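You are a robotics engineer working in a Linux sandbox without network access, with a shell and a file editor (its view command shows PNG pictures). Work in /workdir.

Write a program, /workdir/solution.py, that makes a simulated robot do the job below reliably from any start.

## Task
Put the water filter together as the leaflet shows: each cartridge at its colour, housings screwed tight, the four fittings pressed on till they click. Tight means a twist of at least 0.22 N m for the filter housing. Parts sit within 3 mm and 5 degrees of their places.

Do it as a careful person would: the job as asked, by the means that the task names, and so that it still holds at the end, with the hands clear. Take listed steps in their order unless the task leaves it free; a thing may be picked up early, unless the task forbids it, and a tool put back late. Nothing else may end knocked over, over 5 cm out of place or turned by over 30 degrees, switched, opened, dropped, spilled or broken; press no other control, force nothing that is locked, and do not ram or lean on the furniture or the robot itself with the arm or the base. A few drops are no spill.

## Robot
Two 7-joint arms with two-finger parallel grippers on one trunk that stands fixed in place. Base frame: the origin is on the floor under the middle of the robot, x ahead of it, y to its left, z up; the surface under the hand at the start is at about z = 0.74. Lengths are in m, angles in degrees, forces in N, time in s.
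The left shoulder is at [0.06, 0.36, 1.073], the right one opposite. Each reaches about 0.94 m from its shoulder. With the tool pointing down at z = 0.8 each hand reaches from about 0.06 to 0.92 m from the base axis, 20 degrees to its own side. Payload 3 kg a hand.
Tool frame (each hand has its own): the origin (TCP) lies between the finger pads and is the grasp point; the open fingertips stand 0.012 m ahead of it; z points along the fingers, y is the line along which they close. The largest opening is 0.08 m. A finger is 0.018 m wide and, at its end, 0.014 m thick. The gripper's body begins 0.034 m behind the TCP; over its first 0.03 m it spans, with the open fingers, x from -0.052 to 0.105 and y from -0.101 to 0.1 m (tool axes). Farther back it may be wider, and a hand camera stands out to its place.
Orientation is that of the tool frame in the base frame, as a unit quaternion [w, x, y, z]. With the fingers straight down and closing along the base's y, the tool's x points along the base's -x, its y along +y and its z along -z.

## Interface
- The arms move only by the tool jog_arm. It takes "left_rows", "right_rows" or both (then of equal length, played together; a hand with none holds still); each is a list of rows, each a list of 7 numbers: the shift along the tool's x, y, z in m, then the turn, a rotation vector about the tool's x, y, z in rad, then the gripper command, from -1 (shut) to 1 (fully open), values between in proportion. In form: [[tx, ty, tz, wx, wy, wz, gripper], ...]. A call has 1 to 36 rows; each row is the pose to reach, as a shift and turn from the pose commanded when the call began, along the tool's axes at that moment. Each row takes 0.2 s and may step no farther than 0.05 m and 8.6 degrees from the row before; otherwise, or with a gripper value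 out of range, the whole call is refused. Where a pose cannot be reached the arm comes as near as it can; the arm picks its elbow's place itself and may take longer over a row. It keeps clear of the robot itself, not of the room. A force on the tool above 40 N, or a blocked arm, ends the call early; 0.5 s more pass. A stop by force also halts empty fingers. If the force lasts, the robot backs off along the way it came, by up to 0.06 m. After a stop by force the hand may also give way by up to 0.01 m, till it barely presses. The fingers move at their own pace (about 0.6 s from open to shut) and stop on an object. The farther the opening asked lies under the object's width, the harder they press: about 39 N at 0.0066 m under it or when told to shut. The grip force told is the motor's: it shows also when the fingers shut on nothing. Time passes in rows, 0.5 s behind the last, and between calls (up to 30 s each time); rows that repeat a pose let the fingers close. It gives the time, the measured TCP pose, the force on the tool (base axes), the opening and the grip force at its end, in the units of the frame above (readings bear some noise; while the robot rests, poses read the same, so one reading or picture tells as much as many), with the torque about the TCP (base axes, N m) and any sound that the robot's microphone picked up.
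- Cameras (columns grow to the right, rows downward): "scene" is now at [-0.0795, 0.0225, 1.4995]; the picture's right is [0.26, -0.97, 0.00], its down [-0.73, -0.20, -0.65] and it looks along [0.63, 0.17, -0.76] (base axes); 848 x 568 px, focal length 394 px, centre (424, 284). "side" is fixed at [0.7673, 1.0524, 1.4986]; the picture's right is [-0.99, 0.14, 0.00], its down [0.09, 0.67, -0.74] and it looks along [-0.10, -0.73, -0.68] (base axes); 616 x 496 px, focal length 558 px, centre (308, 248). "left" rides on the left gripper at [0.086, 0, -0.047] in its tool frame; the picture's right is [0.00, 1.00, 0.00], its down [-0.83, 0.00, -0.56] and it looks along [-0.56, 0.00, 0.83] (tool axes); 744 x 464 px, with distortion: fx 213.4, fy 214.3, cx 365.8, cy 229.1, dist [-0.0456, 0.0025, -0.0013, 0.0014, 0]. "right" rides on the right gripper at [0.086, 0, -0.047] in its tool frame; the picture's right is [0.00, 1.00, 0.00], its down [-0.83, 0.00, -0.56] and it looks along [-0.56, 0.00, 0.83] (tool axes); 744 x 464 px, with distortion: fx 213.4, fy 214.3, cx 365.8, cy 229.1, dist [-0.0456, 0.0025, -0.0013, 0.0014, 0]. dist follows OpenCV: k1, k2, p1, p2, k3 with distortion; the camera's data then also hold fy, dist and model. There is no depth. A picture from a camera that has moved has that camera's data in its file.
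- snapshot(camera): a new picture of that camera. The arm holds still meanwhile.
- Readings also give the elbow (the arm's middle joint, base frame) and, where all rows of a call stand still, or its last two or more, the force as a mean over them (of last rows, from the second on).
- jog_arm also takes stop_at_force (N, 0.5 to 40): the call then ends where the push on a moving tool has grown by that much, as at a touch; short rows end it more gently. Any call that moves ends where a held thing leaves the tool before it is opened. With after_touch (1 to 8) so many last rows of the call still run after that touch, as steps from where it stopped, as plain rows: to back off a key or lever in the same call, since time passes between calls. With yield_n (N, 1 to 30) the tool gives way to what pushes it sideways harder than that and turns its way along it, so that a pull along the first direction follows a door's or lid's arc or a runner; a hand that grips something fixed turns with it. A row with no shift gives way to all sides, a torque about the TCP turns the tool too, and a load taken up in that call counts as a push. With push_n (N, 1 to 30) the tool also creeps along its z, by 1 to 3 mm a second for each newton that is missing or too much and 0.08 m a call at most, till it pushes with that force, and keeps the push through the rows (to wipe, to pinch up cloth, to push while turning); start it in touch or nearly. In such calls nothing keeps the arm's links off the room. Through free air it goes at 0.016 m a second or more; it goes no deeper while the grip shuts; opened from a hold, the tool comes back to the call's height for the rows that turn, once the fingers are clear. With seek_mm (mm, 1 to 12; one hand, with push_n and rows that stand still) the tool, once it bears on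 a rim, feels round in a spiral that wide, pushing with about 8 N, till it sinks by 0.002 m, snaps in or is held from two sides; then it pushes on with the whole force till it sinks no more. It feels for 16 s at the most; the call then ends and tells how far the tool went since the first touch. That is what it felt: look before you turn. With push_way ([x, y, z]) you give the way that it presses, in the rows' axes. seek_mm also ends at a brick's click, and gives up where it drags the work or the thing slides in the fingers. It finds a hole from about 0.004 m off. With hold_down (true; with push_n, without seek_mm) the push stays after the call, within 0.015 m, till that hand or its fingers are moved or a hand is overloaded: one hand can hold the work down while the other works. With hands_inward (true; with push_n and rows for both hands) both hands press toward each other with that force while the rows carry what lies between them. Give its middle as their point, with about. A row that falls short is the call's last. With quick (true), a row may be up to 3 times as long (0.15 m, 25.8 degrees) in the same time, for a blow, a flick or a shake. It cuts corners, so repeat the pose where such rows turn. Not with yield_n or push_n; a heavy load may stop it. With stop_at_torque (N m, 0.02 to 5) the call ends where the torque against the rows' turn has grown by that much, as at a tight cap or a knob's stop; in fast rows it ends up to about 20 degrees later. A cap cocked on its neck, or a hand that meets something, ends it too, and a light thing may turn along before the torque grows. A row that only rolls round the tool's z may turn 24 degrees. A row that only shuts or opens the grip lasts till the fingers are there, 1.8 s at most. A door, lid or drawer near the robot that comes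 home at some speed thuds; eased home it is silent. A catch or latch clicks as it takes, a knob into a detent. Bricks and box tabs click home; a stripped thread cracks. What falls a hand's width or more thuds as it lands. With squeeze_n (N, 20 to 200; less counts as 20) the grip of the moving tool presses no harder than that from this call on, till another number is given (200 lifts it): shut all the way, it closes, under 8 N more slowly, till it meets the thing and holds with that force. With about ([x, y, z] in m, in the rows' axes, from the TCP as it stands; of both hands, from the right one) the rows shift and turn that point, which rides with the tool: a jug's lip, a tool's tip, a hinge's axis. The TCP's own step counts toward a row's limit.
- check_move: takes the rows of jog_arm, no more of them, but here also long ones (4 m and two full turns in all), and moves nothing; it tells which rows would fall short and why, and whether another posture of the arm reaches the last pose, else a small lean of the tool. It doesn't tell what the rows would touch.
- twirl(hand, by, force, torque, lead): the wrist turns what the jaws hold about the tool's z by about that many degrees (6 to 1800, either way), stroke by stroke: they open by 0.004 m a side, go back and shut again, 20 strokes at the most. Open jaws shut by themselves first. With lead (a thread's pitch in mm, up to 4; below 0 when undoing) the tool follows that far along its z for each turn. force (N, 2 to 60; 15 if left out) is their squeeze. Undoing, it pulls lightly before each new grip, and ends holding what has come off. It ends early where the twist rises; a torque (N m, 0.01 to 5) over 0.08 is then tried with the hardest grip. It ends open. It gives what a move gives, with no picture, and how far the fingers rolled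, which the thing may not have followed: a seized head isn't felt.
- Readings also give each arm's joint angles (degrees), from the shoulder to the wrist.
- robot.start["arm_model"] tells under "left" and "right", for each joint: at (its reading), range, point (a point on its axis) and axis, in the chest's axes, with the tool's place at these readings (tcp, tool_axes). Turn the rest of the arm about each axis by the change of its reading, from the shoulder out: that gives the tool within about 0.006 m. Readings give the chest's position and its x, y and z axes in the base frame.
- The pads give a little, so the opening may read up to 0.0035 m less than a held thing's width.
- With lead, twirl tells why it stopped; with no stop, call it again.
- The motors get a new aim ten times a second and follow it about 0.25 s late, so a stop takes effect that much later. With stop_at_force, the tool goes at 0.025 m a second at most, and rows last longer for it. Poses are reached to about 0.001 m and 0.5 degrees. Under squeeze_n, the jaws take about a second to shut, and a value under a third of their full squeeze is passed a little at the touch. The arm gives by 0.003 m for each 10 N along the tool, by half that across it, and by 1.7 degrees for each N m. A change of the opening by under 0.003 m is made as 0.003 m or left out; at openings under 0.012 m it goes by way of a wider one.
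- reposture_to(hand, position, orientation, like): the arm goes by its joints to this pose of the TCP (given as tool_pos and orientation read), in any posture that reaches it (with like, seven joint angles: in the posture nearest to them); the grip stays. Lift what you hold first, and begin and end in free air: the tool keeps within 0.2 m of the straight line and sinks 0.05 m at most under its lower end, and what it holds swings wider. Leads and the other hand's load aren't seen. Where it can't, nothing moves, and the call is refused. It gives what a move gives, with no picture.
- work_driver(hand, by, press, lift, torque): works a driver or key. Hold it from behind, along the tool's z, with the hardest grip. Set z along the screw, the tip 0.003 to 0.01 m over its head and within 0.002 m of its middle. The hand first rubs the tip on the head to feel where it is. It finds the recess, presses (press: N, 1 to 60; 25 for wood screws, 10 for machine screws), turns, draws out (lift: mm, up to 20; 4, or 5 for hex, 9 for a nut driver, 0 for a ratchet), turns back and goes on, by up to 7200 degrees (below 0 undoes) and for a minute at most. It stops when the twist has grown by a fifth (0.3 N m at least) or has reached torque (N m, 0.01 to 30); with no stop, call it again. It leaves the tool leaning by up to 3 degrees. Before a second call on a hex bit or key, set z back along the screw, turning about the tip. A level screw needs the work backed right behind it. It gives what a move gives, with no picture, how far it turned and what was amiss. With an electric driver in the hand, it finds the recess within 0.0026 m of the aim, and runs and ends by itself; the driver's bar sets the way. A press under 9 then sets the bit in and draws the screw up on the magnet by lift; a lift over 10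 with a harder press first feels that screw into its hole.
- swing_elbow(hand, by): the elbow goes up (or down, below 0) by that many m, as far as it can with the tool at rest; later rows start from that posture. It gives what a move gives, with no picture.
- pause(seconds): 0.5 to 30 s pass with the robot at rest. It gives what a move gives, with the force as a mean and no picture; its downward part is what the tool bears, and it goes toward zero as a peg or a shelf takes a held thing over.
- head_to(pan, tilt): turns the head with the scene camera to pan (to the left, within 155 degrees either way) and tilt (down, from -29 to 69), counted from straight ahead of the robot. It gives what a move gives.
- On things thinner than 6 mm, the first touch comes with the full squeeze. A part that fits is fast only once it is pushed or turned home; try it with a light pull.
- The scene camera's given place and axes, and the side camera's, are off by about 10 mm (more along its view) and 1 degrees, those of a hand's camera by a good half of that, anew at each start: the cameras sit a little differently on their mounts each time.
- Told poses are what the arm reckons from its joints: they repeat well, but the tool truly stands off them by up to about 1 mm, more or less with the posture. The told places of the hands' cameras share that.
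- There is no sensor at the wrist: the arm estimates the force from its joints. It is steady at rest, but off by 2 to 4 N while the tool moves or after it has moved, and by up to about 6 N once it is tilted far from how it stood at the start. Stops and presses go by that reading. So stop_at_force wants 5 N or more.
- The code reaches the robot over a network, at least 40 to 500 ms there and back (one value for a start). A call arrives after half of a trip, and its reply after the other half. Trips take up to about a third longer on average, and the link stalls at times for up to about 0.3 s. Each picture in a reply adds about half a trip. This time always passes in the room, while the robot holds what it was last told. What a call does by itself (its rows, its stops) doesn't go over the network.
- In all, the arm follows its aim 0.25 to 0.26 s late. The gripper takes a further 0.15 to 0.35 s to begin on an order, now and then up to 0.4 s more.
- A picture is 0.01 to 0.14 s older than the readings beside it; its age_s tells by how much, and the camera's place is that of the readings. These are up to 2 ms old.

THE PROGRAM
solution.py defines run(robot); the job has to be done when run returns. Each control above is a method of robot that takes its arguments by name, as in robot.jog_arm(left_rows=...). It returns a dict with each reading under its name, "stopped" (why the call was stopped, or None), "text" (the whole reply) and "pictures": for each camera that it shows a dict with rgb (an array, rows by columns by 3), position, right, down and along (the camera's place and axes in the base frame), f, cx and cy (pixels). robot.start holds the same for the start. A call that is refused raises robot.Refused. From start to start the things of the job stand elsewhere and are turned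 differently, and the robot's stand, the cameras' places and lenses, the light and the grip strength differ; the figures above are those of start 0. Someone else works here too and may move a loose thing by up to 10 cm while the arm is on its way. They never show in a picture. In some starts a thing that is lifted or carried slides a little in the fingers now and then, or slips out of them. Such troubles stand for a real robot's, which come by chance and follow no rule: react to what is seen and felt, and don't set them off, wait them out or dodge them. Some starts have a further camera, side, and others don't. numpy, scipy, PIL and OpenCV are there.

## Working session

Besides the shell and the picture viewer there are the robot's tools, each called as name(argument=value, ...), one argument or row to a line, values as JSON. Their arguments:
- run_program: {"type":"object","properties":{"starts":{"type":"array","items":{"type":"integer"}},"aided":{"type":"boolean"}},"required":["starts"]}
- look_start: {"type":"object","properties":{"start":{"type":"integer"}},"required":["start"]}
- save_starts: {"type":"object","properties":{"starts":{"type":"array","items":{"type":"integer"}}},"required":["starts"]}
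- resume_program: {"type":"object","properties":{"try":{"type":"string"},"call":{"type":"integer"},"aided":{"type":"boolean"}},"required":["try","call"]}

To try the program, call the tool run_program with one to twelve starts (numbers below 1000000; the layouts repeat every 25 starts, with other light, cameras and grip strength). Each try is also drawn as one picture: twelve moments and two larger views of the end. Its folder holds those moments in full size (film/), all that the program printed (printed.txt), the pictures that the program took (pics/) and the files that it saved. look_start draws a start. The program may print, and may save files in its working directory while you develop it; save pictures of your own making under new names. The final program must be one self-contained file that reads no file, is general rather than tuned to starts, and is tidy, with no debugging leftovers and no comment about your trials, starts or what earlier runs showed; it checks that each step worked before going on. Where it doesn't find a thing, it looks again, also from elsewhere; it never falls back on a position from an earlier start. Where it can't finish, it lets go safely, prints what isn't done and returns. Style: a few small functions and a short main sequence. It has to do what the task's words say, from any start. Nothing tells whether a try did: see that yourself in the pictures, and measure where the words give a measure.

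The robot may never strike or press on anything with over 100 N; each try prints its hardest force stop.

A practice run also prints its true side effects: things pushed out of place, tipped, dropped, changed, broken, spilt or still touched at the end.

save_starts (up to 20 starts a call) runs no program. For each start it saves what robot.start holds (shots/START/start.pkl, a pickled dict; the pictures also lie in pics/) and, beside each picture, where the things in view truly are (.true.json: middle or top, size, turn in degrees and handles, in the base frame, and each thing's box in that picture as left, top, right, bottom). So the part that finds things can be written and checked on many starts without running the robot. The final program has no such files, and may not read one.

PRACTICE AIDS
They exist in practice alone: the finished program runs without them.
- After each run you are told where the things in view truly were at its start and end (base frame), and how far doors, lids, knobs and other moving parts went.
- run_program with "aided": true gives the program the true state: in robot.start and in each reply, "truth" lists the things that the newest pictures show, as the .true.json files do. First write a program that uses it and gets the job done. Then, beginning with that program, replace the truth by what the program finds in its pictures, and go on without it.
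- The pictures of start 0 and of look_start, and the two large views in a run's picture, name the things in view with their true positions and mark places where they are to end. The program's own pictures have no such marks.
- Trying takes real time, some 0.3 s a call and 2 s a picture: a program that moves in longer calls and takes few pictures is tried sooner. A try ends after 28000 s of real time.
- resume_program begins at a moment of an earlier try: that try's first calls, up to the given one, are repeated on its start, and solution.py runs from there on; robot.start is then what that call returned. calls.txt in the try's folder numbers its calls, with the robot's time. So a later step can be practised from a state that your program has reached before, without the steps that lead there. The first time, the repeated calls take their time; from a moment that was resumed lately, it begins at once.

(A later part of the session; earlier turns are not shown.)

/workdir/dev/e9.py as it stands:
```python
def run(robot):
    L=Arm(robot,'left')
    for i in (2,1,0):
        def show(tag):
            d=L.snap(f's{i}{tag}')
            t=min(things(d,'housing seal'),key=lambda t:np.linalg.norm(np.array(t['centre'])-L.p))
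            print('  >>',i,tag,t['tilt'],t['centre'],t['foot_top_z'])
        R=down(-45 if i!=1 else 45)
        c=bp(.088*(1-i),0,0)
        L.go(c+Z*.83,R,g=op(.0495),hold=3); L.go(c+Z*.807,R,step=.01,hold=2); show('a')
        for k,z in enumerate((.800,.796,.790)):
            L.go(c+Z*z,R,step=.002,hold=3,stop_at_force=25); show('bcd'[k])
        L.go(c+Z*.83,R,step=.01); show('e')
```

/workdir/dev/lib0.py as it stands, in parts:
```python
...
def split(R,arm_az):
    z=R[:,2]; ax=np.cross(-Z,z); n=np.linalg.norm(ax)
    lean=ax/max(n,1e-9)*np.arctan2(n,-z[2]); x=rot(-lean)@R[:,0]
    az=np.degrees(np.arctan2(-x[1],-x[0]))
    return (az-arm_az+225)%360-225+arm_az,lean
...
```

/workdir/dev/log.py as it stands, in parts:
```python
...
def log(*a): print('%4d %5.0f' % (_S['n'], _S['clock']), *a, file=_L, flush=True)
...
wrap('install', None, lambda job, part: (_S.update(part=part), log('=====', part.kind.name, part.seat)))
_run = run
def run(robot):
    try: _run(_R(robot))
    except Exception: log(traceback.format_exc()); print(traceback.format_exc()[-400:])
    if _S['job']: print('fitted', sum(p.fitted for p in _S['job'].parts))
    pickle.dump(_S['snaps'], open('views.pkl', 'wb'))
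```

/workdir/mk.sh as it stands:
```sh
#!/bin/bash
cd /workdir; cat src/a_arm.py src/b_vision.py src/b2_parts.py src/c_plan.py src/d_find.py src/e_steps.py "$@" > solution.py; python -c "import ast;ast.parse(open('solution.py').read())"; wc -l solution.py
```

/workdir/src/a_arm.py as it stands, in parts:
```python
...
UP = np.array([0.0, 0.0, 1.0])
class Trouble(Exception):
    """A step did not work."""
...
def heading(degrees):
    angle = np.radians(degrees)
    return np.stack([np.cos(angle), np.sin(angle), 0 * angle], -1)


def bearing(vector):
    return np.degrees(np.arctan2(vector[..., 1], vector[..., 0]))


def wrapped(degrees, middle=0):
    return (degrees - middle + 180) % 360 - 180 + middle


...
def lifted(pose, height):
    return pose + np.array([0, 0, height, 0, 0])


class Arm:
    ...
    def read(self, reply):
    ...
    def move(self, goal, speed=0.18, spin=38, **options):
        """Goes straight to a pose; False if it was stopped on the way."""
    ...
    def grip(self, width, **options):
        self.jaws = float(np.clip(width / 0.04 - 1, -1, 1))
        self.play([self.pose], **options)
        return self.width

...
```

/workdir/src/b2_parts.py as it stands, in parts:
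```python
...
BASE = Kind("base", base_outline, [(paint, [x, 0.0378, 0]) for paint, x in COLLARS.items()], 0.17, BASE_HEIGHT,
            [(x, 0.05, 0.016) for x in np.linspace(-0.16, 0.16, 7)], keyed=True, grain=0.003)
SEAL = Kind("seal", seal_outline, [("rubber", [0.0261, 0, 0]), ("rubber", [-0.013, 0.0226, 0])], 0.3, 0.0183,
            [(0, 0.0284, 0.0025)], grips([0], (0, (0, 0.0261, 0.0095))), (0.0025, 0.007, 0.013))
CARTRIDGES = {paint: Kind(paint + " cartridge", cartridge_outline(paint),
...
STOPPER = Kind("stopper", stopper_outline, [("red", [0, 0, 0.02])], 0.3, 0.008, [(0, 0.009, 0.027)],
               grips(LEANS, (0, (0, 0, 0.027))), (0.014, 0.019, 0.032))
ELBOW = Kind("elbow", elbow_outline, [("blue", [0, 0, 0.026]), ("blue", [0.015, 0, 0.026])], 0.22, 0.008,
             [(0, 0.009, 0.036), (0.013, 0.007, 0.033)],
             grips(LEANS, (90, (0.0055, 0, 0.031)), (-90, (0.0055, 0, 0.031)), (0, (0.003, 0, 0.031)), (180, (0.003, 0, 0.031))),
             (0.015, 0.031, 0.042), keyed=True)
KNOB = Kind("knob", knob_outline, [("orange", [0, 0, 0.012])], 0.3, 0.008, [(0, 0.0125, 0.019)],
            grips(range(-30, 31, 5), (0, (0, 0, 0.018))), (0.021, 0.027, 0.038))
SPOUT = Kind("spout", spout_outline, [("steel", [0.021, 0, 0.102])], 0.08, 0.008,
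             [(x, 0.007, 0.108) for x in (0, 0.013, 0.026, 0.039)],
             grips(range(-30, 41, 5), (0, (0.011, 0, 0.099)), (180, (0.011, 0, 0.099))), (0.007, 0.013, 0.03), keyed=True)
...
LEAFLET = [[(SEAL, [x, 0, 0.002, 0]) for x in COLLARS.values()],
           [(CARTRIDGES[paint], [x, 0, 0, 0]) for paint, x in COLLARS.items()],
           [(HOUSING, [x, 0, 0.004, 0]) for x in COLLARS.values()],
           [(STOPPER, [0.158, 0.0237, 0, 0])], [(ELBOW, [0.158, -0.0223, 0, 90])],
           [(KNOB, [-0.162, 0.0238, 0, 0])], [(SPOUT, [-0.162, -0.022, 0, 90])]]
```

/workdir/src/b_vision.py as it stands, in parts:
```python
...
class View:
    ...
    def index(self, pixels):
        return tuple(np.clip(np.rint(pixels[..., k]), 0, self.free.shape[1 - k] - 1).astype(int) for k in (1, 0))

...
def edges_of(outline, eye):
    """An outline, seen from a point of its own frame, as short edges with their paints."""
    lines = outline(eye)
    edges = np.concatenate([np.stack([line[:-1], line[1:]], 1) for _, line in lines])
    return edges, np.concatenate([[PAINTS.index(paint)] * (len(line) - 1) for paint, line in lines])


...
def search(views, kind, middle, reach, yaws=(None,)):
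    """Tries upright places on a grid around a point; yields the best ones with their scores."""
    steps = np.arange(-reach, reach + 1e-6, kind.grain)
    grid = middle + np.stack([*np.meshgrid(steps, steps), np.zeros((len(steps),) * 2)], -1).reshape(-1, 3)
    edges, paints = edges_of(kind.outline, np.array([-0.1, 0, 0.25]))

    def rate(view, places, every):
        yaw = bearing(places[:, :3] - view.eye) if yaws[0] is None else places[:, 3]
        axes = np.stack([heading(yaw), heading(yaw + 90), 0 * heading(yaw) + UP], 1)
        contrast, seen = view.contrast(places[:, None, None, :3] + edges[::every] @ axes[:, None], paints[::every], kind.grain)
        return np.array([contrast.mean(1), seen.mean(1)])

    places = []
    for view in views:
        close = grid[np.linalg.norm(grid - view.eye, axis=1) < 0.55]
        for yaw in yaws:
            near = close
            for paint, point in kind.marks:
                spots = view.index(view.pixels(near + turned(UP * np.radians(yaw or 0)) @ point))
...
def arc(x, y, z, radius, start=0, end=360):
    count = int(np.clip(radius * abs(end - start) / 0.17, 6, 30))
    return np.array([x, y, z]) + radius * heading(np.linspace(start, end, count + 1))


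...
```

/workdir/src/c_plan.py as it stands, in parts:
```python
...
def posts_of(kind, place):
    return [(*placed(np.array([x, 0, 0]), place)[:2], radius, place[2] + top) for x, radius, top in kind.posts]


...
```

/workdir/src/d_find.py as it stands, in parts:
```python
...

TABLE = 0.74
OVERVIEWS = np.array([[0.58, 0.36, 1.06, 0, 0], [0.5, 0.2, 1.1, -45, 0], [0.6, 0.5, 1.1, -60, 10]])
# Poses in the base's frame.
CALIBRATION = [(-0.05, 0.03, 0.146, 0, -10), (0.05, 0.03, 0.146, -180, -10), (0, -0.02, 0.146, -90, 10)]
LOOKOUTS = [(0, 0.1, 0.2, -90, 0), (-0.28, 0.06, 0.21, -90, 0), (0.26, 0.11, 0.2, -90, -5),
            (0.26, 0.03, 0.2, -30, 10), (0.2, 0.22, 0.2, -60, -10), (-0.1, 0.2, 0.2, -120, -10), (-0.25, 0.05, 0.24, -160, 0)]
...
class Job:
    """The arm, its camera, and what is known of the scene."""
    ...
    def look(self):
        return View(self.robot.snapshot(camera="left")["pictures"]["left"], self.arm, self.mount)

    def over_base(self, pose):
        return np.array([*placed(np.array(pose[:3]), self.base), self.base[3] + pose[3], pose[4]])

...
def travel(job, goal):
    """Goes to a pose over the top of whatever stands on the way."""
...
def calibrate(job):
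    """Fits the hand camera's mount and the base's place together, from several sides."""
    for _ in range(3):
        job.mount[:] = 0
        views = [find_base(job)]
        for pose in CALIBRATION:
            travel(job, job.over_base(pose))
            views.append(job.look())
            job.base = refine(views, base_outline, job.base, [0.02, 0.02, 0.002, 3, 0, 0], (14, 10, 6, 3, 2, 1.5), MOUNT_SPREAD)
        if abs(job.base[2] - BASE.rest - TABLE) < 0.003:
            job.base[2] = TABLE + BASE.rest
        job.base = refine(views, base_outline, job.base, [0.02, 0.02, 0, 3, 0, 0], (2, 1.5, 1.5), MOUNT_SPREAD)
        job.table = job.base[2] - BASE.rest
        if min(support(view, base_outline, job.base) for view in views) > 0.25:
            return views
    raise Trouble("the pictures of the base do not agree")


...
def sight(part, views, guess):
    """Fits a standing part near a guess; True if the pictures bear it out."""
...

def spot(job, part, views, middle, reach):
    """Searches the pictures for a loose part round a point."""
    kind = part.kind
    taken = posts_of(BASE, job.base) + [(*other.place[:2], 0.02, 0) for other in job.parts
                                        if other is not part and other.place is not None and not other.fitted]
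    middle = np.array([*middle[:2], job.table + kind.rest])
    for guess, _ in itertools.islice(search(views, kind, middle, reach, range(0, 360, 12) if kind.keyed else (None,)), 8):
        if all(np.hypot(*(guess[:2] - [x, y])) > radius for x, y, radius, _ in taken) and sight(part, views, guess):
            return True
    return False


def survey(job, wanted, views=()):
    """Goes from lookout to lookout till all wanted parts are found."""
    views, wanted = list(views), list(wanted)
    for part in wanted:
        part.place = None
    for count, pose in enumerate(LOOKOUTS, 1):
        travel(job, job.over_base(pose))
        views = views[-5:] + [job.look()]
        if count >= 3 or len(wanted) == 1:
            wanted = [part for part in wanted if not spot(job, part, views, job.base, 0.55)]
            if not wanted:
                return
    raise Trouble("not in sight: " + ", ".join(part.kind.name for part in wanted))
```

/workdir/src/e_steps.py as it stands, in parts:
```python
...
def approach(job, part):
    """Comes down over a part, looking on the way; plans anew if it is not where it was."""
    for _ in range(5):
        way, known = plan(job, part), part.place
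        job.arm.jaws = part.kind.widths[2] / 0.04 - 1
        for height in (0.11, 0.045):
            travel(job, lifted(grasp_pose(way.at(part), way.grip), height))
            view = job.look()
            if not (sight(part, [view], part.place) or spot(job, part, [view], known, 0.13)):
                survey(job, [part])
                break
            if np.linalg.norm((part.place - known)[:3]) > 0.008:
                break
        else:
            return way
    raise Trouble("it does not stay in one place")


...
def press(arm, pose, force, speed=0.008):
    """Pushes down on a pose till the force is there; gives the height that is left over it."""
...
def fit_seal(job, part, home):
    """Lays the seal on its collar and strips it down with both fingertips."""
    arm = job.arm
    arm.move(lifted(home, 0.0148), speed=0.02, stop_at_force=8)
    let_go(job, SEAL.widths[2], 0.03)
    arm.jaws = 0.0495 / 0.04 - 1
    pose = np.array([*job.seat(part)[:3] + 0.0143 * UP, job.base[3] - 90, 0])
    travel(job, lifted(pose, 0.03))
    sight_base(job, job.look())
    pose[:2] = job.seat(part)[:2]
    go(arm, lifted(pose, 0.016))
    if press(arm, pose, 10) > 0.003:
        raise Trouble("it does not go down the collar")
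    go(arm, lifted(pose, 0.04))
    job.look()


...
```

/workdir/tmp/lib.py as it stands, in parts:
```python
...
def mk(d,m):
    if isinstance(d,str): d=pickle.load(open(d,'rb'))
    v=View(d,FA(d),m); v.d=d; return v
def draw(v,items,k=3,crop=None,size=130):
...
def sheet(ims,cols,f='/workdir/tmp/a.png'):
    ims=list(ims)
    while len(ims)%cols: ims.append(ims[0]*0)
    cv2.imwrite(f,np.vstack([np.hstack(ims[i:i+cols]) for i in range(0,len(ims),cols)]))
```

run_program(
  starts=[3],
  aided=true,
)

```text
start 3: the program ran to its end; ended at 90 s after 40 calls; force stops 0; side effects: wf seal2 is still touched; picture: runs/023_start3/film.png
truly, at the start (base frame, m): filter base middle [0.657, 0.292, 0.765], turned -137.0 degrees; housing seal middle [0.641, 0.465, 0.758], turned -129.0 degrees; sediment cartridge middle [0.825, 0.506, 0.785], turned -142.0 degrees; housing seal middle [0.591, 0.402, 0.758], turned -129.0 degrees; carbon cartridge middle [0.894, 0.563, 0.785], turned -148.0 degrees; housing seal middle [0.542, 0.34, 0.758], turned -129.0 degrees; mineral cartridge middle [0.942, 0.522, 0.785], turned -149.0 degrees; filter housing middle [0.513, 0.091, 0.794], turned -153.0 degrees; filter housing middle [0.424, 0.155, 0.794], turned -162.0 degrees; filter housing middle [0.441, 0.004, 0.794], turned -133.0 degrees; spout middle [0.792, 0.672, 0.801], turned -130.0 degrees; tap knob middle [0.702, 0.533, 0.758], turned -130.0 degrees; inlet elbow middle [0.764, 0.617, 0.766], turned -130.0 degrees; drain stopper middle [0.734, 0.571, 0.762], turned -130.0 degrees; feeder leaflet middle [0.651, -0.015, 0.873], turned 45.0 degrees; seal board middle [0.592, 0.402, 0.749], turned -128.0 degrees
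truly, at the end (base frame, m): filter base middle [0.657, 0.292, 0.765], turned -137.0 degrees; housing seal middle [0.643, 0.465, 0.758], turned -129.0 degrees; sediment cartridge middle [0.825, 0.506, 0.785], turned -142.0 degrees; housing seal middle [0.593, 0.402, 0.758], turned -129.0 degrees; carbon cartridge middle [0.894, 0.563, 0.785], turned -148.0 degrees; housing seal middle [0.596, 0.234, 0.787], turned -107.0 degrees; mineral cartridge middle [0.942, 0.522, 0.785], turned -149.0 degrees; filter housing middle [0.513, 0.091, 0.794], turned -153.0 degrees; filter housing middle [0.424, 0.155, 0.794], turned -162.0 degrees; filter housing middle [0.441, 0.004, 0.794], turned -133.0 degrees; spout middle [0.792, 0.672, 0.801], turned -130.0 degrees; tap knob middle [0.702, 0.533, 0.758], turned -130.0 degrees; inlet elbow middle [0.764, 0.617, 0.766], turned -130.0 degrees; drain stopper middle [0.734, 0.571, 0.762], turned -130.0 degrees; seal board middle [0.594, 0.402, 0.749], turned -128.0 degrees; feeder leaflet middle [0.651, -0.015, 0.873], turned 45.0 degrees
 fit_housing, **dict.fromkeys(CARTRIDGES.values(), fit_cartridge)}.get(part.kind, fit_fitting)(job, part, home)
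    ~~~~~~~~~~~~~~~~~~~~~~~~~~~~~~~~~~~~~~~~~~~~~~~~~~~~~~~~~~~~~~~~~~~~~~~~~~~~~~~~~~~~~~~~~~~~~~~~~~~~~~~~~~~~~~~~~~~~~~~^^^^^^^^^^^^^^^^^
  File "solution.py", line 834, in fit_seal
    raise Trouble("it does not go down the collar")
<run_path>.Trouble: it does not go down the collar

fitted 0
```

```bash
cd /workdir; cut -c1-250 runs/023_start3/log.txt | head -50; grep -n "" dev/e9.py | cut -c1-200
```

```text
  11    21 calibrated [ 0.0074  0.0032  0.0058  0.0013 -0.0026 -0.0067] [ 0.6585  0.2944  0.774  43.264   0.      0.    ] err [-1.4 -0.4  0. ] yaw 0.3 tilt 0 [np.float32(0.44), np.float32(0.5), np.float32(0.58), np.float32(0.54)]
  17    30   sight seal True [0.6398 0.4649 0.7583 0.     0.     0.    ] sup 0.76 err [-1.2 -0.1  0.3] yaw - tilt 0
  17    30   sight seal True [0.5902 0.4023 0.7583 0.     0.     0.    ] sup 0.74 err [-0.8  0.3  0.3] yaw - tilt 0
  17    30   sight seal True [0.5408 0.3395 0.7583 0.     0.     0.    ] sup 0.75 err [-1.2 -0.5  0.3] yaw - tilt 0
  17    30   sight yellow cartridge True [0.824  0.5056 0.74   0.     0.     0.    ] sup 0.54 err [-1.  -0.4  0. ] yaw - tilt 0
  17    30   sight black cartridge True [0.8927 0.5621 0.74   0.     0.     0.    ] sup 0.70 err [-1.3 -0.9  0. ] yaw - tilt 0
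  17    30   sight housing True [0.4231 0.1549 0.74   0.     0.     0.    ] sup 0.33 err [-0.9 -0.1  0. ] yaw - tilt 0
  17    30   sight housing True [0.4396 0.0036 0.74   0.     0.     0.    ] sup 0.34 err [-1.4 -0.4  0. ] yaw - tilt 0
  17    30   sight housing True [0.5123 0.0909 0.74   0.     0.     0.    ] sup 0.35 err [-0.7 -0.1  0. ] yaw - tilt 0
  17    30   sight stopper True [0.7323 0.5706 0.748  0.     0.     0.    ] sup 0.68 err [-1.7 -0.4 -0.5] yaw - tilt 0
  17    30   sight elbow True [ 0.7674  0.6132  0.748  20.2102  0.      0.    ] sup 0.39 err [ 8.6 -1.9  0. ] yaw -119.8 tilt 0
  17    30   sight knob True [0.7007 0.5324 0.748  0.     0.     0.    ] sup 0.73 err [-1.3 -0.6 -0.5] yaw - tilt 0
  17    30   sight spout True [  0.8057   0.6595   0.748  145.3292  -1.5824  -1.3809] sup 0.08 err [-1.2 -1.7  0.4] yaw 5.3 tilt 3
  19    63   sight green cartridge True [0.9407 0.5213 0.74   0.     0.     0.    ] sup 0.40 err [-1.3 -0.7  0. ] yaw - tilt 0
  19    63 ===== seal [-0.088, 0, 0.002, 0]
  19    63   plan Plan(grip=array([0.    , 0.    , 0.    , 0.0261, 0.0095]), pick_yaw=np.int64(-80), spot=None, put_yaw=np.int64(-60))
  21    67   sight seal True [0.5405 0.339  0.7583 0.     0.     0.    ] sup 0.76 err [-1.5 -1.   0.3] yaw - tilt 0
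  23    68   sight seal True [0.5409 0.3387 0.7583 0.     0.     0.    ] sup 0.81 err [-1.1 -1.3  0.3] yaw - tilt 0
  27    75   taken 0.0046 [ 0.     -0.0261  0.0112]
  30    78   load None w 0.0046 [ 0.     -0.0261  0.0112] sup 0.62 err [-1.2 -0.3  0.2] yaw - tilt 0
  30    78   base True [ 0.6586  0.2944  0.774  43.3183] sup 0.57 err [-1.3 -0.3  0. ] yaw 0.3 tilt 0
  32    80   load None w 0.0046 [ 0.     -0.0261  0.0112] sup 0.81 err [-1.9 -0.5  0.1] yaw - tilt 0
  32    80   base True [ 0.6584  0.2944  0.774  43.3205] sup 0.70 err [-1.5 -0.4  0. ] yaw 0.3 tilt 0
  38    87   base True [ 0.6585  0.2946  0.774  43.3392] sup 0.62 err [-1.4 -0.2  0. ] yaw 0.3 tilt 0
  40    90     jog_arm {'stop_at_force': 10} stopped in row 7 (left hand): the force on the tool changed by as much as was asked; the commanded pose now lies on the row's line, as far along as th [] [0.5947 0.2342 0.8016] [-0.1, 0.9, 2.7] 0.0496
  40    90   press 10 left 11.3 [-0.1  0.9  2.7]
  40    90 Traceback (most recent call last):
  File "solution.py", line 961, in run
    try: _run(_R(robot))
         ~~~~^^^^^^^^^^^
  File "solution.py", line 903, in run
    install(job, part)
    ~~~~~~~^^^^^^^^^^^
  File "solution.py", line 946, in g
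    r = f(*a, **k)
  File "solution.py", line 887, in install
    {SEAL: fit_seal, HOUSING: fit_housing, **dict.fromkeys(CARTRIDGES.values(), fit_cartridge)}.get(part.kind, fit_fitting)(job, part, home)
    ~~~~~~~~~~~~~~~~~~~~~~~~~~~~~~~~~~~~~~~~~~~~~~~~~~~~~~~~~~~~~~~~~~~~~~~~~~~~~~~~~~~~~~~~~~~~~~~~~~~~~~~~~~~~~~~~~~~~~~~^^^^^^^^^^^^^^^^^
  File "solution.py", line 834, in fit_seal
    raise Trouble("it does not go down the collar")
<run_path>.Trouble: it does not go down the collar

1:def run(robot):
2:    L=Arm(robot,'left')
3:    for i in (2,1,0):
4:        def show(tag):
5:            d=L.snap(f's{i}{tag}')
6:            t=min(things(d,'housing seal'),key=lambda t:np.linalg.norm(np.array(t['centre'])-L.p))
7:            print('  >>',i,tag,t['tilt'],t['centre'],t['foot_top_z'])
8:        R=down(-45 if i!=1 else 45)
9:        c=bp(.088*(1-i),0,0)
10:        L.go(c+Z*.83,R,g=op(.0495),hold=3); L.go(c+Z*.807,R,step=.01,hold=2); show('a')
11:        for k,z in enumerate((.800,.796,.790)):
12:            L.go(c+Z*z,R,step=.002,hold=3,stop_at_force=25); show('bcd'[k])
13:        L.go(c+Z*.83,R,step=.01); show('e')
```

```bash
cd /workdir; cat > tmp/show.py <<'E'
import sys
exec(open('/workdir/tmp/lib.py').read())
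KINDS={k.name:k for st in LEAFLET for k,_ in st}
def loadrun(r):
    f=glob.glob('/workdir/runs/%s*/views.pkl'%r)[0]; return {d['n']:d for d in pickle.load(open(f,'rb'))}
if __name__=='__main__':
    D=loadrun(sys.argv[1]); size=int(sys.argv[2]); ims=[]
    for n in sys.argv[3:]:
        d=D[int(n)]; v=mk(d,d['mount']); p=d['load'] if d['load'] is not None else d['place']
        if size==0: ims.append(np.ascontiguousarray(d['rgb'][::-1,::-1,::-1])); continue
        it=[(KINDS[d['part']].outline,p)] if p is not None and os.environ.get('O') else []
        ims.append(cv2.resize(draw(v,it,3,d['tool'][0]+d['tool'][1][:,2]*float(os.environ.get('Z',.03)),size),(500,500),interpolation=cv2.INTER_AREA))
    sheet(ims,min(len(ims),3 if size else 2))
E
python tmp/show.py 023 220 23 32 38; cat dev/e8.py | cut -c1-220; head -30 runs/012_start3/printed.txt | cut -c1-130
```

```text
def run(robot):
    L=Arm(robot,'left'); Rr=Arm(robot,'right')
    Rr.go(Rr.p+Z*.08); Rr.go(np.array([.35,-.40,1.15]),down(0))
    seals=[(.6403,.4649),(.5905,.4024),(.5412,.3398)]
    for i,(s,th) in enumerate(zip(seals,(25,15,0))):
        R=down(45,th,-45)
        def show(tag):
            d=L.snap(f's{i}{tag}')
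            t=min(things(d,'housing seal'),key=lambda t:np.linalg.norm(np.array(t['centre'])-L.p))
            print('  >>',i,tag,np.round(np.array([U,V,Z])@(np.array(t['centre'])-L.p-.0095*R[:,2])*1000,1),t['tilt'],t['centre'])
        T=np.array([*s,.7583])+.0261*V; p=T-.0095*R[:,2]
        L.go(p+Z*.05,R,g=op(.013),hold=3); L.go(p+Z*.01,R,step=.02)
        L.go(p,R,step=.003,hold=2,stop_at_force=7); show('a')
        L.jog([[0,0,0,0,0,0,-1]],squeeze_n=20); L.g=-1; L.rep('close'); show('b')
        L.go(L.p+Z*.06,R,step=.01); show('c')
        L.call('pause',seconds=8)
        q=bp(.088*(1-i),0,.791)+.0261*V-.0095*R[:,2]
        L.go(q+Z*.015,R,step=.03,hold=2); show('d')
        L.go(q-Z*.003,R,step=.003,stop_at_force=6); show('e')
        L.go(L.p,R,g=op(.013),hold=4,tag='open'); show('f')
        L.go(L.p+Z*.04,R); show('g')
go err 0.0006 0.00 t 1.4 [0.5417 0.0301 1.1184] F [-0.2, 1.0, -1.4] T [0.07, -0.01, 0.06] w 0.08 0.1 q [34 11  5 97 -1 72 40] None
go err 0.0008 0.11 t 4.7 [ 0.35   -0.4003  1.1493] F [0.3, 0.6, -1.9] T [0.03, -0.07, 0.08] w 0.08 0.0 q [ 16 -52 -17 149 -14  82 
go err 0.0006 0.25 t 7.7 [0.6186 0.4864 0.8166] F [1.1, -1.3, -0.5] T [0.11, -0.12, -0.16] w 0.0135 0.0 q [-14  27   0 125  57  26
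go err 0.0005 0.42 t 8.9 [0.6193 0.4862 0.7773] F [2.3, -1.0, 1.0] T [0.21, 0.22, -0.18] w 0.0135 0.1 q [-15  33   2 122  62  22 -
go err 0.0005 0.30 t 10.7 [0.6194 0.486  0.7668] F [0.5, 0.2, 0.9] T [0.06, -0.01, -0.2] w 0.0135 0.1 q [-16  34   3 121  63  22 -
  >> 0 a [  0.4 -26.1  -0.2] 0 [0.641, 0.465, 0.758]
close t 13.1 [0.6195 0.4862 0.7669] F [1.1, 0.8, 0.2] T [-0.18, -0.09, -0.12] w 0.0047 21.0 q [-16  34   3 121  62  23 -26] None [
  >> 0 b [  0.2 -26.2  -0.3] 0 [0.641, 0.465, 0.758]
go err 0.0007 0.21 t 15.4 [0.6188 0.4862 0.8268] F [0.9, 1.7, 1.3] T [-0.16, -0.01, -0.44] w 0.0047 21.3 q [-13  26   0 125  56  2
  >> 0 c [  1.4 -26.   -0.2] 0 [0.641, 0.466, 0.818]
go err 0.0007 0.21 t 26.2 [0.7011 0.3757 0.814 ] F [0.7, -0.6, 0.4] T [0.15, 0.02, -0.08] w 0.0047 21.3 q [ -3  35   1 114  52  22
  >> 0 d [  0.8 -26.1   0.6] 0 [0.723, 0.355, 0.806]
go err 0.0022 0.47 t 28.9 [0.7017 0.3761 0.7988] F [0.7, -0.6, 1.6] T [0.18, -0.04, -0.2] w 0.0047 20.9 q [ -3  37   2 112  52  21
  >> 0 e [  1.6 -26.   -0.2] 0 [0.724, 0.356, 0.79]
open err 0.0001 0.21 t 30.7 [0.7016 0.3762 0.7988] F [-0.1, -0.5, 1.4] T [0.13, 0.02, -0.06] w 0.0127 0.1 q [ -3  37   2 112  53  
  >> 0 f [  0.8 -26.8  -1.2] 0 [0.724, 0.355, 0.789]
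go err 0.0004 0.16 t 32.1 [0.7013 0.376  0.8386] F [2.0, -0.4, 0.8] T [0.02, -0.03, -0.2] w 0.0127 0.0 q [ -2  32   0 115  50  24 
  >> 0 g [  1.2 -26.9 -41. ] 0 [0.724, 0.355, 0.789]
go err 0.0013 0.35 t 34.3 [0.571  0.4237 0.8178] F [1.9, 1.5, 1.9] T [-0.06, 0.09, -0.18] w 0.0127 0.0 q [  0  21  -5 136  45  18 
go err 0.0008 0.20 t 35.9 [0.5706 0.4219 0.7778] F [0.9, 2.0, 1.0] T [-0.33, 0.05, -0.21] w 0.0127 0.1 q [ -4  27   0 134  51  15 
go err 0.0008 0.24 t 37.8 [0.5699 0.4233 0.7675] F [2.0, 0.6, 2.3] T [-0.09, 0.07, -0.21] w 0.0127 0.1 q [ -5  29   1 133  53  14 
  >> 1 a [ -0.1 -27.5  -0.3] 0 [0.591, 0.402, 0.758]
close t 39.2 [0.5698 0.4228 0.7681] F [-0.2, 0.5, 3.0] T [0.06, 0.0, -0.11] w 0.0047 21.7 q [ -5  29   1 133  53  14 -10] None []
  >> 1 b [  1.  -26.5  -0.9] 0 [0.591, 0.403, 0.758]
go err 0.0009 0.32 t 41.6 [0.57   0.4224 0.8273] F [2.8, 0.5, 0.7] T [-0.14, 0.16, -0.18] w 0.0047 21.0 q [  0  19  -5 137  43  19
  >> 1 c [  1.1 -26.1  -0.1] 0 [0.591, 0.403, 0.818]
go err 0.0006 0.24 t 52.4 [0.6387 0.3151 0.8153] F [0.8, 1.3, 1.3] T [-0.05, 0.04, -0.19] w 0.0047 21.0 q [ 11  28  -5 125  38  19
  >> 1 d [  0.1 -26.1  -0.1] 1 [0.659, 0.295, 0.806]
go err 0.0030 0.35 t 54.8 [0.6383 0.3145 0.8002] F [0.9, 0.6, 1.0] T [-0.03, 0.07, -0.19] w 0.0047 20.7 q [ 10  30  -4 125  39  18
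  >> 1 e [  0.8 -26.   -0. ] 1 [0.659, 0.295, 0.791]
```

View /workdir/tmp/a.png

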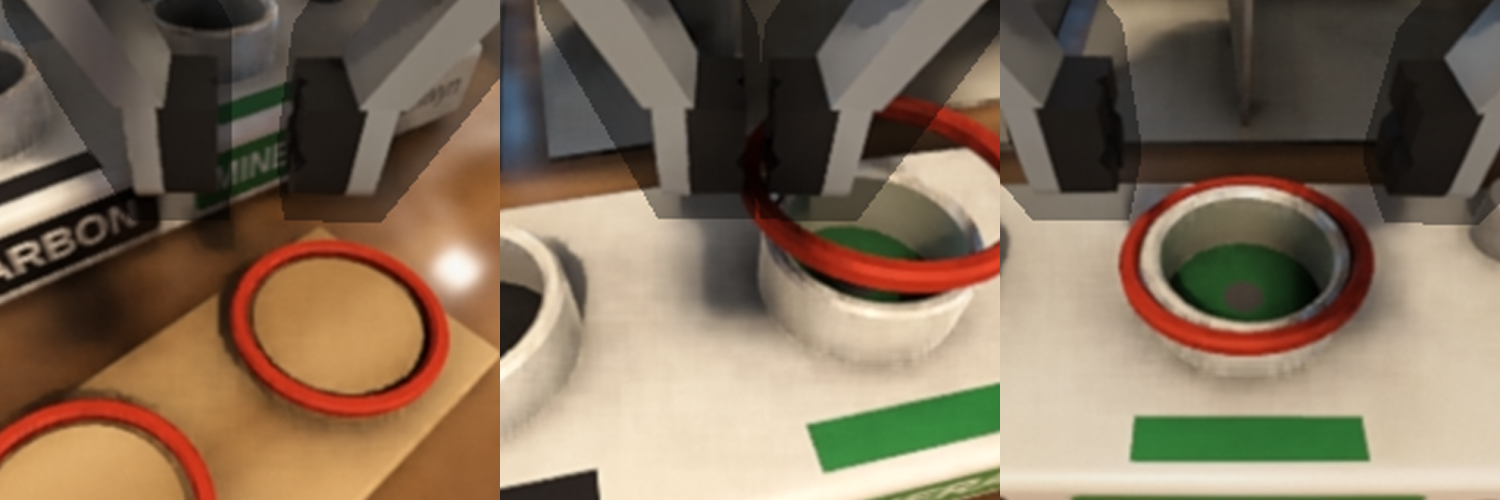

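```bash
cd /workdir; sed -n 36,52p runs/012_start3/printed.txt | cut -c1-110; cut -c1-110 runs/013_start3/printed.txt | head -34
```

```text
go err 0.0004 0.26 t 61.7 [0.5226 0.3581 0.7775] F [1.3, 1.2, 0.7] T [-0.07, 0.14, -0.27] w 0.0127 0.0 q [ 19 
go err 0.0019 0.26 t 63.5 [0.5228 0.3577 0.7696] F [-1.5, -0.3, 3.6] T [-0.08, -0.09, -0.1] w 0.0127 0.0 q [ 1
  >> 2 a [  1.1 -24.7  -2.1] 0 [0.541, 0.341, 0.758]
close t 65.6 [0.5233 0.3581 0.7696] F [-0.3, 0.2, 3.9] T [-0.05, 0.0, -0.07] w 0.0044 20.0 q [ 18  25 -14 142 
  >> 2 b [  0.4 -26.   -1.1] 0 [0.542, 0.34, 0.759]
go err 0.0018 0.08 t 67.8 [0.5225 0.358  0.828 ] F [1.0, 2.3, 1.7] T [-0.16, -0.08, -0.05] w 0.0046 20.9 q [ 2
  >> 2 c [  0.4 -25.8  -1.5] 0 [0.541, 0.34, 0.817]
go err 0.0009 0.16 t 78.4 [0.5762 0.2529 0.8147] F [0.8, 0.2, 0.4] T [-0.05, -0.05, -0.16] w 0.0046 21.2 q [ 3
  >> 2 d [  0.6 -26.   -1.2] 0 [0.595, 0.235, 0.804]
go err 0.0040 0.16 t 80.5 [0.5762 0.2526 0.8015] F [1.1, 1.3, 2.2] T [-0.16, 0.07, -0.09] w 0.0046 20.6 q [ 29
  >> 2 e [  0.8 -25.7  -1. ] 0 [0.595, 0.235, 0.791]
open err 0.0002 0.16 t 82.2 [0.5764 0.2527 0.8014] F [1.1, 1.3, 2.3] T [-0.17, 0.07, -0.08] w 0.0125 0.1 q [ 2
  >> 2 f [  0.6 -25.7  -2.9] 0 [0.595, 0.235, 0.789]
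go err 0.0003 0.14 t 83.7 [0.5765 0.2525 0.8412] F [0.7, 2.4, 0.2] T [-0.15, 0.01, -0.14] w 0.0125 0.1 q [ 31 
  >> 2 g [  0.7 -25.5 -42.7] 0 [0.595, 0.235, 0.789]
go err 0.0002 0.27 t 87.4 [0.5944 0.2344 0.8301] F [0.5, -0.3, 1.1] T [-0.02, 0.07, -0.15] w 0.0496 0.0 q [ 14
go err 0.0002 0.27 t 89.0 [0.5945 0.2342 0.8071] F [1.4, 0.9, 0.2] T [-0.15, -0.03, -0.04] w 0.0496 0.0 q [ 14
  >> 2 a 0 [0.595, 0.235, 0.789] [0.786, 0.791]
go err 0.0022 0.27 t 91.2 [0.5943 0.2342 0.8022] F [-1.9, 2.1, 7.0] T [-0.07, -0.03, -0.02] w 0.0496 0.0 q [ 1
  >> 2 b 0 [0.595, 0.235, 0.789] [0.786, 0.791]
go err 0.0030 0.73 t 93.4 [0.5948 0.2337 0.7989] F [-0.3, 0.5, 12.0] T [-0.07, 0.13, 0.04] w 0.0496 0.6 q [ 14
  >> 2 c 1 [0.596, 0.234, 0.785] [0.783, 0.788]
go err 0.0008 0.03 t 95.8 [0.595  0.2338 0.7901] F [-0.9, 0.7, 10.9] T [-0.13, 0.0, -0.08] w 0.0498 0.2 q [ 14
  >> 2 d 0 [0.596, 0.234, 0.776] [0.774, 0.779]
go err 0.0053 0.34 t 97.6 [0.5932 0.2351 0.8249] F [1.1, 1.5, 1.6] T [-0.19, 0.08, -0.11] w 0.0496 0.1 q [ 14 
  >> 2 e 0 [0.596, 0.234, 0.776] [0.774, 0.779]
go err 0.0007 0.18 t 101.5 [0.6586 0.2949 0.8305] F [1.6, 0.9, 1.5] T [-0.19, 0.18, -0.2] w 0.0496 0.1 q [ 25 
go err 0.0006 0.18 t 103.1 [0.658  0.2942 0.8067] F [0.6, 2.0, 1.8] T [0.01, 0.01, -0.12] w 0.0496 0.0 q [ 24 
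  >> 1 a 1 [0.659, 0.295, 0.789] [0.786, 0.792]
go err 0.0023 0.18 t 105.3 [0.6591 0.2942 0.8022] F [-0.9, 1.3, 6.8] T [-0.04, 0.07, -0.18] w 0.0496 0.1 q [ 2
  >> 1 b 0 [0.659, 0.295, 0.789] [0.786, 0.791]
go err 0.0024 0.42 t 107.5 [0.6594 0.2944 0.7982] F [-0.1, 0.1, 9.7] T [0.03, 0.1, -0.12] w 0.0496 0.1 q [ 24 
  >> 1 c 0 [0.659, 0.295, 0.785] [0.782, 0.787]
go err 0.0004 0.18 t 110.0 [0.6586 0.2941 0.7899] F [3.6, 0.8, 12.1] T [-0.09, 0.06, -0.18] w 0.0496 0.0 q [ 2
  >> 1 d 0 [0.659, 0.295, 0.776] [0.774, 0.779]
go err 0.0042 0.53 t 112.0 [0.6574 0.2949 0.826 ] F [0.3, 0.0, 0.9] T [0.2, -0.12, -0.08] w 0.0496 0.2 q [ 25 
  >> 1 e 0 [0.659, 0.295, 0.776] [0.774, 0.779]
go err 0.0005 0.33 t 115.8 [0.7227 0.355  0.8296] F [-0.4, 1.7, 1.1] T [-0.26, -0.12, -0.01] w 0.0496 0.0 q [ 
go err 0.0010 0.21 t 117.5 [0.7217 0.3545 0.8072] F [1.1, 1.7, 2.0] T [-0.27, 0.01, -0.09] w 0.0496 0.1 q [  1
  >> 0 a 0 [0.723, 0.355, 0.789] [0.786, 0.791]
go err 0.0019 0.21 t 119.7 [0.7228 0.3548 0.8019] F [-2.0, 0.6, 6.1] T [-0.09, -0.15, -0.12] w 0.0496 0.4 q [ 
  >> 0 b 0 [0.724, 0.355, 0.789] [0.786, 0.791]
go err 0.0031 0.35 t 121.7 [0.7235 0.3543 0.7989] F [-3.5, 0.8, 11.6] T [-0.18, 0.03, 0.01] w 0.05 0.8 q [  1 
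  >> 0 c 0 [0.724, 0.355, 0.786] [0.783, 0.788]
go err 0.0007 0.54 t 124.1 [0.7233 0.3547 0.7899] F [-0.1, -0.5, 9.2] T [-0.24, 0.12, -0.1] w 0.05 1.6 q [  2 
  >> 0 d 1 [0.724, 0.355, 0.777] [0.774, 0.779]
go err 0.0047 0.58 t 126.1 [0.7216 0.3552 0.8254] F [1.6, 1.8, 0.8] T [-0.27, -0.02, -0.16] w 0.0496 0.1 q [  
  >> 0 e 0 [0.724, 0.355, 0.776] [0.774, 0.779]
```

```bash
cd /workdir; python - <<'E'
s=open('src/b_vision.py').read()
s=s.replace('''    edges, paints = edges_of(kind.outline, np.array([-0.1, 0, 0.25]))

    def rate(view, places, every):
        yaw = bearing(places[:, :3] - view.eye) if yaws[0] is None else places[:, 3]
        axes = np.stack([heading(yaw), heading(yaw + 90), 0 * heading(yaw) + UP], 1)
        contrast, seen = view.contrast(places[:, None, None, :3] + edges[::every] @ axes[:, None], paints[::every], kind.grain)
''','''    sides = [edges_of(kind.outline, 0.25 * UP - 0.12 * heading(angle)) for angle in range(0, 360, 30)]
    edges, paints = np.array([edges for edges, _ in sides]), sides[0][1]

    def rate(view, places, every):
        away = bearing(places[:, :3] - view.eye)
        yaw = away if yaws[0] is None else places[:, 3]
        axes = np.stack([heading(yaw), heading(yaw + 90), 0 * heading(yaw) + UP], 1)
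        own = edges[np.rint((away - yaw) / 30).astype(int) % 12, ::every]
        contrast, seen = view.contrast(places[:, None, None, :3] + own @ axes[:, None], paints[::every], kind.grain)
''')
s=s.replace("count = int(np.clip(radius * abs(end - start) / 0.17, 6, 30))","count = int(np.clip(radius * round(abs(end - start)) / 0.17, 6, 30))")
open('src/b_vision.py','w').write(s)
s=open('src/b2_parts.py').read()
s=s.replace("(0, 0.0261, 0.0095)","(0, 0.0261, 0.0103)")
open('src/b2_parts.py','w').write(s)
s=open('src/e_steps.py').read()
s=s.replace("if press(arm, pose, 10) > 0.003:","if press(arm, pose, 22) > 0.003:")
open('src/e_steps.py','w').write(s)
s=open('dev/log.py').read()
s=s.replace('''_run = run
''','''_install = install
def install(job, part):
    if part.kind.name.split()[-1] in SKIP:
        part.fitted, part.left = True, None; job.ghosts = getattr(job, 'ghosts', []) + posts_of(part.kind, part.place); return
    try: _install(job, part)
    except Trouble as t:
        log('TROUBLE', t); print(part.kind.name, t); job.look(); job.arm.grip(min(job.arm.width + .012, .08)); job.load = None; job.arm.move(lifted(job.arm.pose, .06)); job.look()
_posts = Job.posts; Job.posts = lambda s, but=None: _posts(s, but) + getattr(s, 'ghosts', [])
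_spare = Job.spare_spots; Job.spare_spots = lambda s, p: [x for x in _spare(s, p) if x is not None]
SKIP = ()
_run = run
''').replace("print(traceback.format_exc()[-400:])","print(traceback.format_exc()[-200:])")
open('dev/log.py','w').write(s)
E
cat > tmp/t11.py <<'E'
exec(open('tmp/lib.py').read())
C=pickle.load(open('tmp/cal2.pkl','rb'))
for f,(m,base) in C.items():
    D={d['tag']:d for d in pickle.load(open(f,'rb'))}; V=[mk(D[k],m) for k in('over','c0','c1','c2','s0','s1')]; s=f[5:16]; t0=time.time()
    T=[t for d in D.values() for t in d['truth']]
    for kind in (ELBOW,SPOUT):
        t=[t for t in T if kind.name in t['name']][0]; P=np.array(t['centre'][:2])-heading(t['yaw']+270)[:2]*(.0055 if kind is ELBOW else .019)
        r=list(itertools.islice(search(V,kind,np.r_[base[:2],.748],.5,range(0,360,12)),3))
        s+=' |'+''.join(' %.0f,%.0f:%.2f'%(np.linalg.norm(p[:2]-P)*1000,wrapped(p[3]-t['yaw']-270),sc) for p,sc in r)
    print(s,'%.0fs'%(time.time()-t0),flush=True)
E
python tmp/t11.py; ./mk.sh dev/log.py
```

```text
019_start25 | 1,-6:0.39 236,-102:0.28 228,78:0.25 | 2,-6:0.26 71,-6:0.18 214,-174:0.15 40s
019_start26 | 3,-5:0.34 200,-89:0.27 670,-125:0.22 | 3,-5:0.22 246,67:0.22 240,115:0.20 40s
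020_start27 | 2,-4:0.45 602,128:0.35 627,-88:0.33 | 640,104:0.23 1,-4:0.23 60,80:0.23 37s
020_start29 | 246,-85:0.31 3,-25:0.30 789,-37:0.26 | 238,107:0.19 826,-37:0.18 328,-85:0.17 40s
020_start31 | 1,11:0.39 597,83:0.35 237,-109:0.34 | 235,95:0.23 669,71:0.22 251,-37:0.21 39s
020_start32 | 0,-2:0.44 614,-38:0.38 233,-110:0.35 | 645,82:0.29 566,-14:0.24 677,166:0.23 38s
020_start34 | 756,107:0.33 2,11:0.32 742,-49:0.32 | 212,71:0.19 221,107:0.19 122,35:0.18 43s
020_start37 | 0,6:0.38 583,-42:0.33 570,114:0.30 | 4,-6:0.22 280,102:0.19 103,18:0.19 34s
020_start38 | 4,-15:0.39 702,105:0.36 235,-111:0.32 | 139,57:0.21 124,-123:0.20 121,9:0.16 39s
020_start39 | 1,-2:0.42 231,-98:0.32 749,-62:0.26 | 232,106:0.25 229,70:0.23 639,46:0.19 41s
020_start41 | 0,-5:0.39 654,-137:0.36 640,139:0.35 | 141,31:0.23 682,127:0.21 698,-149:0.21 41s
020_start46 | 2,-6:0.41 212,-102:0.32 670,-42:0.18 | 257,90:0.16 74,66:0.16 267,162:0.15 46s
977 solution.py
```

```bash
cd /workdir; python - <<'E'
s=open('src/d_find.py').read()
a=s.index('def spot(')
s=s[:a]+'''def spot(job, part, views, middle, reach, yaws=range(0, 360, 12)):
    """Searches the pictures for a loose part round a point."""
    kind = part.kind
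    taken = posts_of(BASE, job.base) + [(*other.place[:2], 0.02, 0) for other in job.parts
                                        if other is not part and other.place is not None and not other.fitted]
    middle = np.array([*middle[:2], job.table + kind.rest])
    for guess, _ in itertools.islice(search(views, kind, middle, reach, yaws if kind.keyed else (None,)), 8):
        if all(np.hypot(*(guess[:2] - [x, y])) > radius for x, y, radius, _ in taken) and sight(part, views, guess):
            return True
    return False


def spot_in_row(job, part, views):
    """The elbow and the spout stand on their board in line with the knob and the stopper."""
    knob, stopper = (other.place for kind in (KNOB, STOPPER) for other in job.parts if other.kind is kind)
    if knob is None or stopper is None:
        return False
    yaw = bearing(stopper - knob)
    return spot(job, part, views, knob[:3] + ROW[part.kind] * heading(yaw), 0.004, [yaw + 90])


def survey(job, wanted, views=()):
    """Goes from lookout to lookout till all wanted parts are found."""
    views, wanted = list(views), sorted(wanted, key=lambda part: part.kind.keyed)
    for part in wanted:
        part.place = None
    for count, pose in enumerate(LOOKOUTS, 1):
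        travel(job, job.over_base(pose))
        views = views[-5:] + [job.look()]
        if count >= 3 or len(wanted) == 1:
            wanted = [part for part in wanted if not (spot_in_row(job, part, views) if part.kind.keyed
                                                      else spot(job, part, views, job.base, 0.55))]
            if not wanted:
                return
    raise Trouble("not in sight: " + ", ".join(part.kind.name for part in wanted))
'''
s=s.replace("TABLE = 0.74\n","TABLE = 0.74\nROW = {KNOB: 0, STOPPER: 0.05, ELBOW: 0.105, SPOUT: 0.165}\n")
s=s.replace("views = views[-5:] + [job.look()]","views.append(job.look())")
open('src/d_find.py','w').write(s)
s=open('src/e_steps.py').read()
s=s.replace("spot(job, part, [view], known, 0.13))","spot(job, part, [view], known, 0.13, known[3] + np.arange(-40, 41, 10)))")
open('src/e_steps.py','w').write(s)
E
./mk.sh dev/log.py
```

```text
988 solution.py
```

run_program(
  starts=[3],
  aided=true,
)

```text
start 3: the program ran to its end; ended at 774 s after 441 calls; force stops 0; side effects: none; picture: runs/024_start3/film.png
truly, at the start (base frame, m): filter base middle [0.657, 0.292, 0.765], turned -137.0 degrees; housing seal middle [0.641, 0.465, 0.758], turned -129.0 degrees; sediment cartridge middle [0.825, 0.506, 0.785], turned -142.0 degrees; housing seal middle [0.591, 0.402, 0.758], turned -129.0 degrees; carbon cartridge middle [0.894, 0.563, 0.785], turned -148.0 degrees; housing seal middle [0.542, 0.34, 0.758], turned -129.0 degrees; mineral cartridge middle [0.942, 0.522, 0.785], turned -149.0 degrees; filter housing middle [0.513, 0.091, 0.794], turned -153.0 degrees; filter housing middle [0.424, 0.155, 0.794], turned -162.0 degrees; filter housing middle [0.441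, 0.004, 0.794], turned -133.0 degrees; spout middle [0.792, 0.672, 0.801], turned -130.0 degrees; tap knob middle [0.702, 0.533, 0.758], turned -130.0 degrees; inlet elbow middle [0.764, 0.617, 0.766], turned -130.0 degrees; drain stopper middle [0.734, 0.571, 0.762], turned -130.0 degrees; feeder leaflet middle [0.651, -0.015, 0.873], turned 45.0 degrees; seal board middle [0.592, 0.402, 0.749], turned -128.0 degrees
truly, at the end (base frame, m): filter base middle [0.656, 0.294, 0.765], turned -138.0 degrees; housing seal middle [0.725, 0.357, 0.776], turned -89.0 degrees; sediment cartridge middle [0.725, 0.356, 0.819], turned -174.0 degrees; housing seal middle [0.659, 0.297, 0.776], turned 168.0 degrees; carbon cartridge middle [0.66, 0.297, 0.819], turned -159.0 degrees; housing seal middle [0.594, 0.237, 0.776], turned -108.0 degrees; mineral cartridge middle [0.595, 0.238, 0.819], turned -160.0 degrees; filter housing middle [0.659, 0.297, 0.832], turned -23.0 degrees; filter housing middle [0.724, 0.356, 0.832], turned 10.0 degrees; filter housing middle [0.594, 0.238, 0.832], turned 33.0 degrees; spout middle [0.542, 0.184, 0.828], turned -138.0 degrees; tap knob middle [0.523, 0.206, 0.784], turned -140.0 degrees; inlet elbow middle [0.764, 0.617, 0.766], turned -130.0 degrees; drain stopper middle [0.76, 0.421, 0.788], turned -9.0 degrees; seal board middle [0.595, 0.405, 0.749], turned -128.0 degrees; fittings board middle [0.753, 0.594, 0.751], turned -130.0 degrees
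seal it does not go down the collar
elbow the hand finds no room
fitted 11
```

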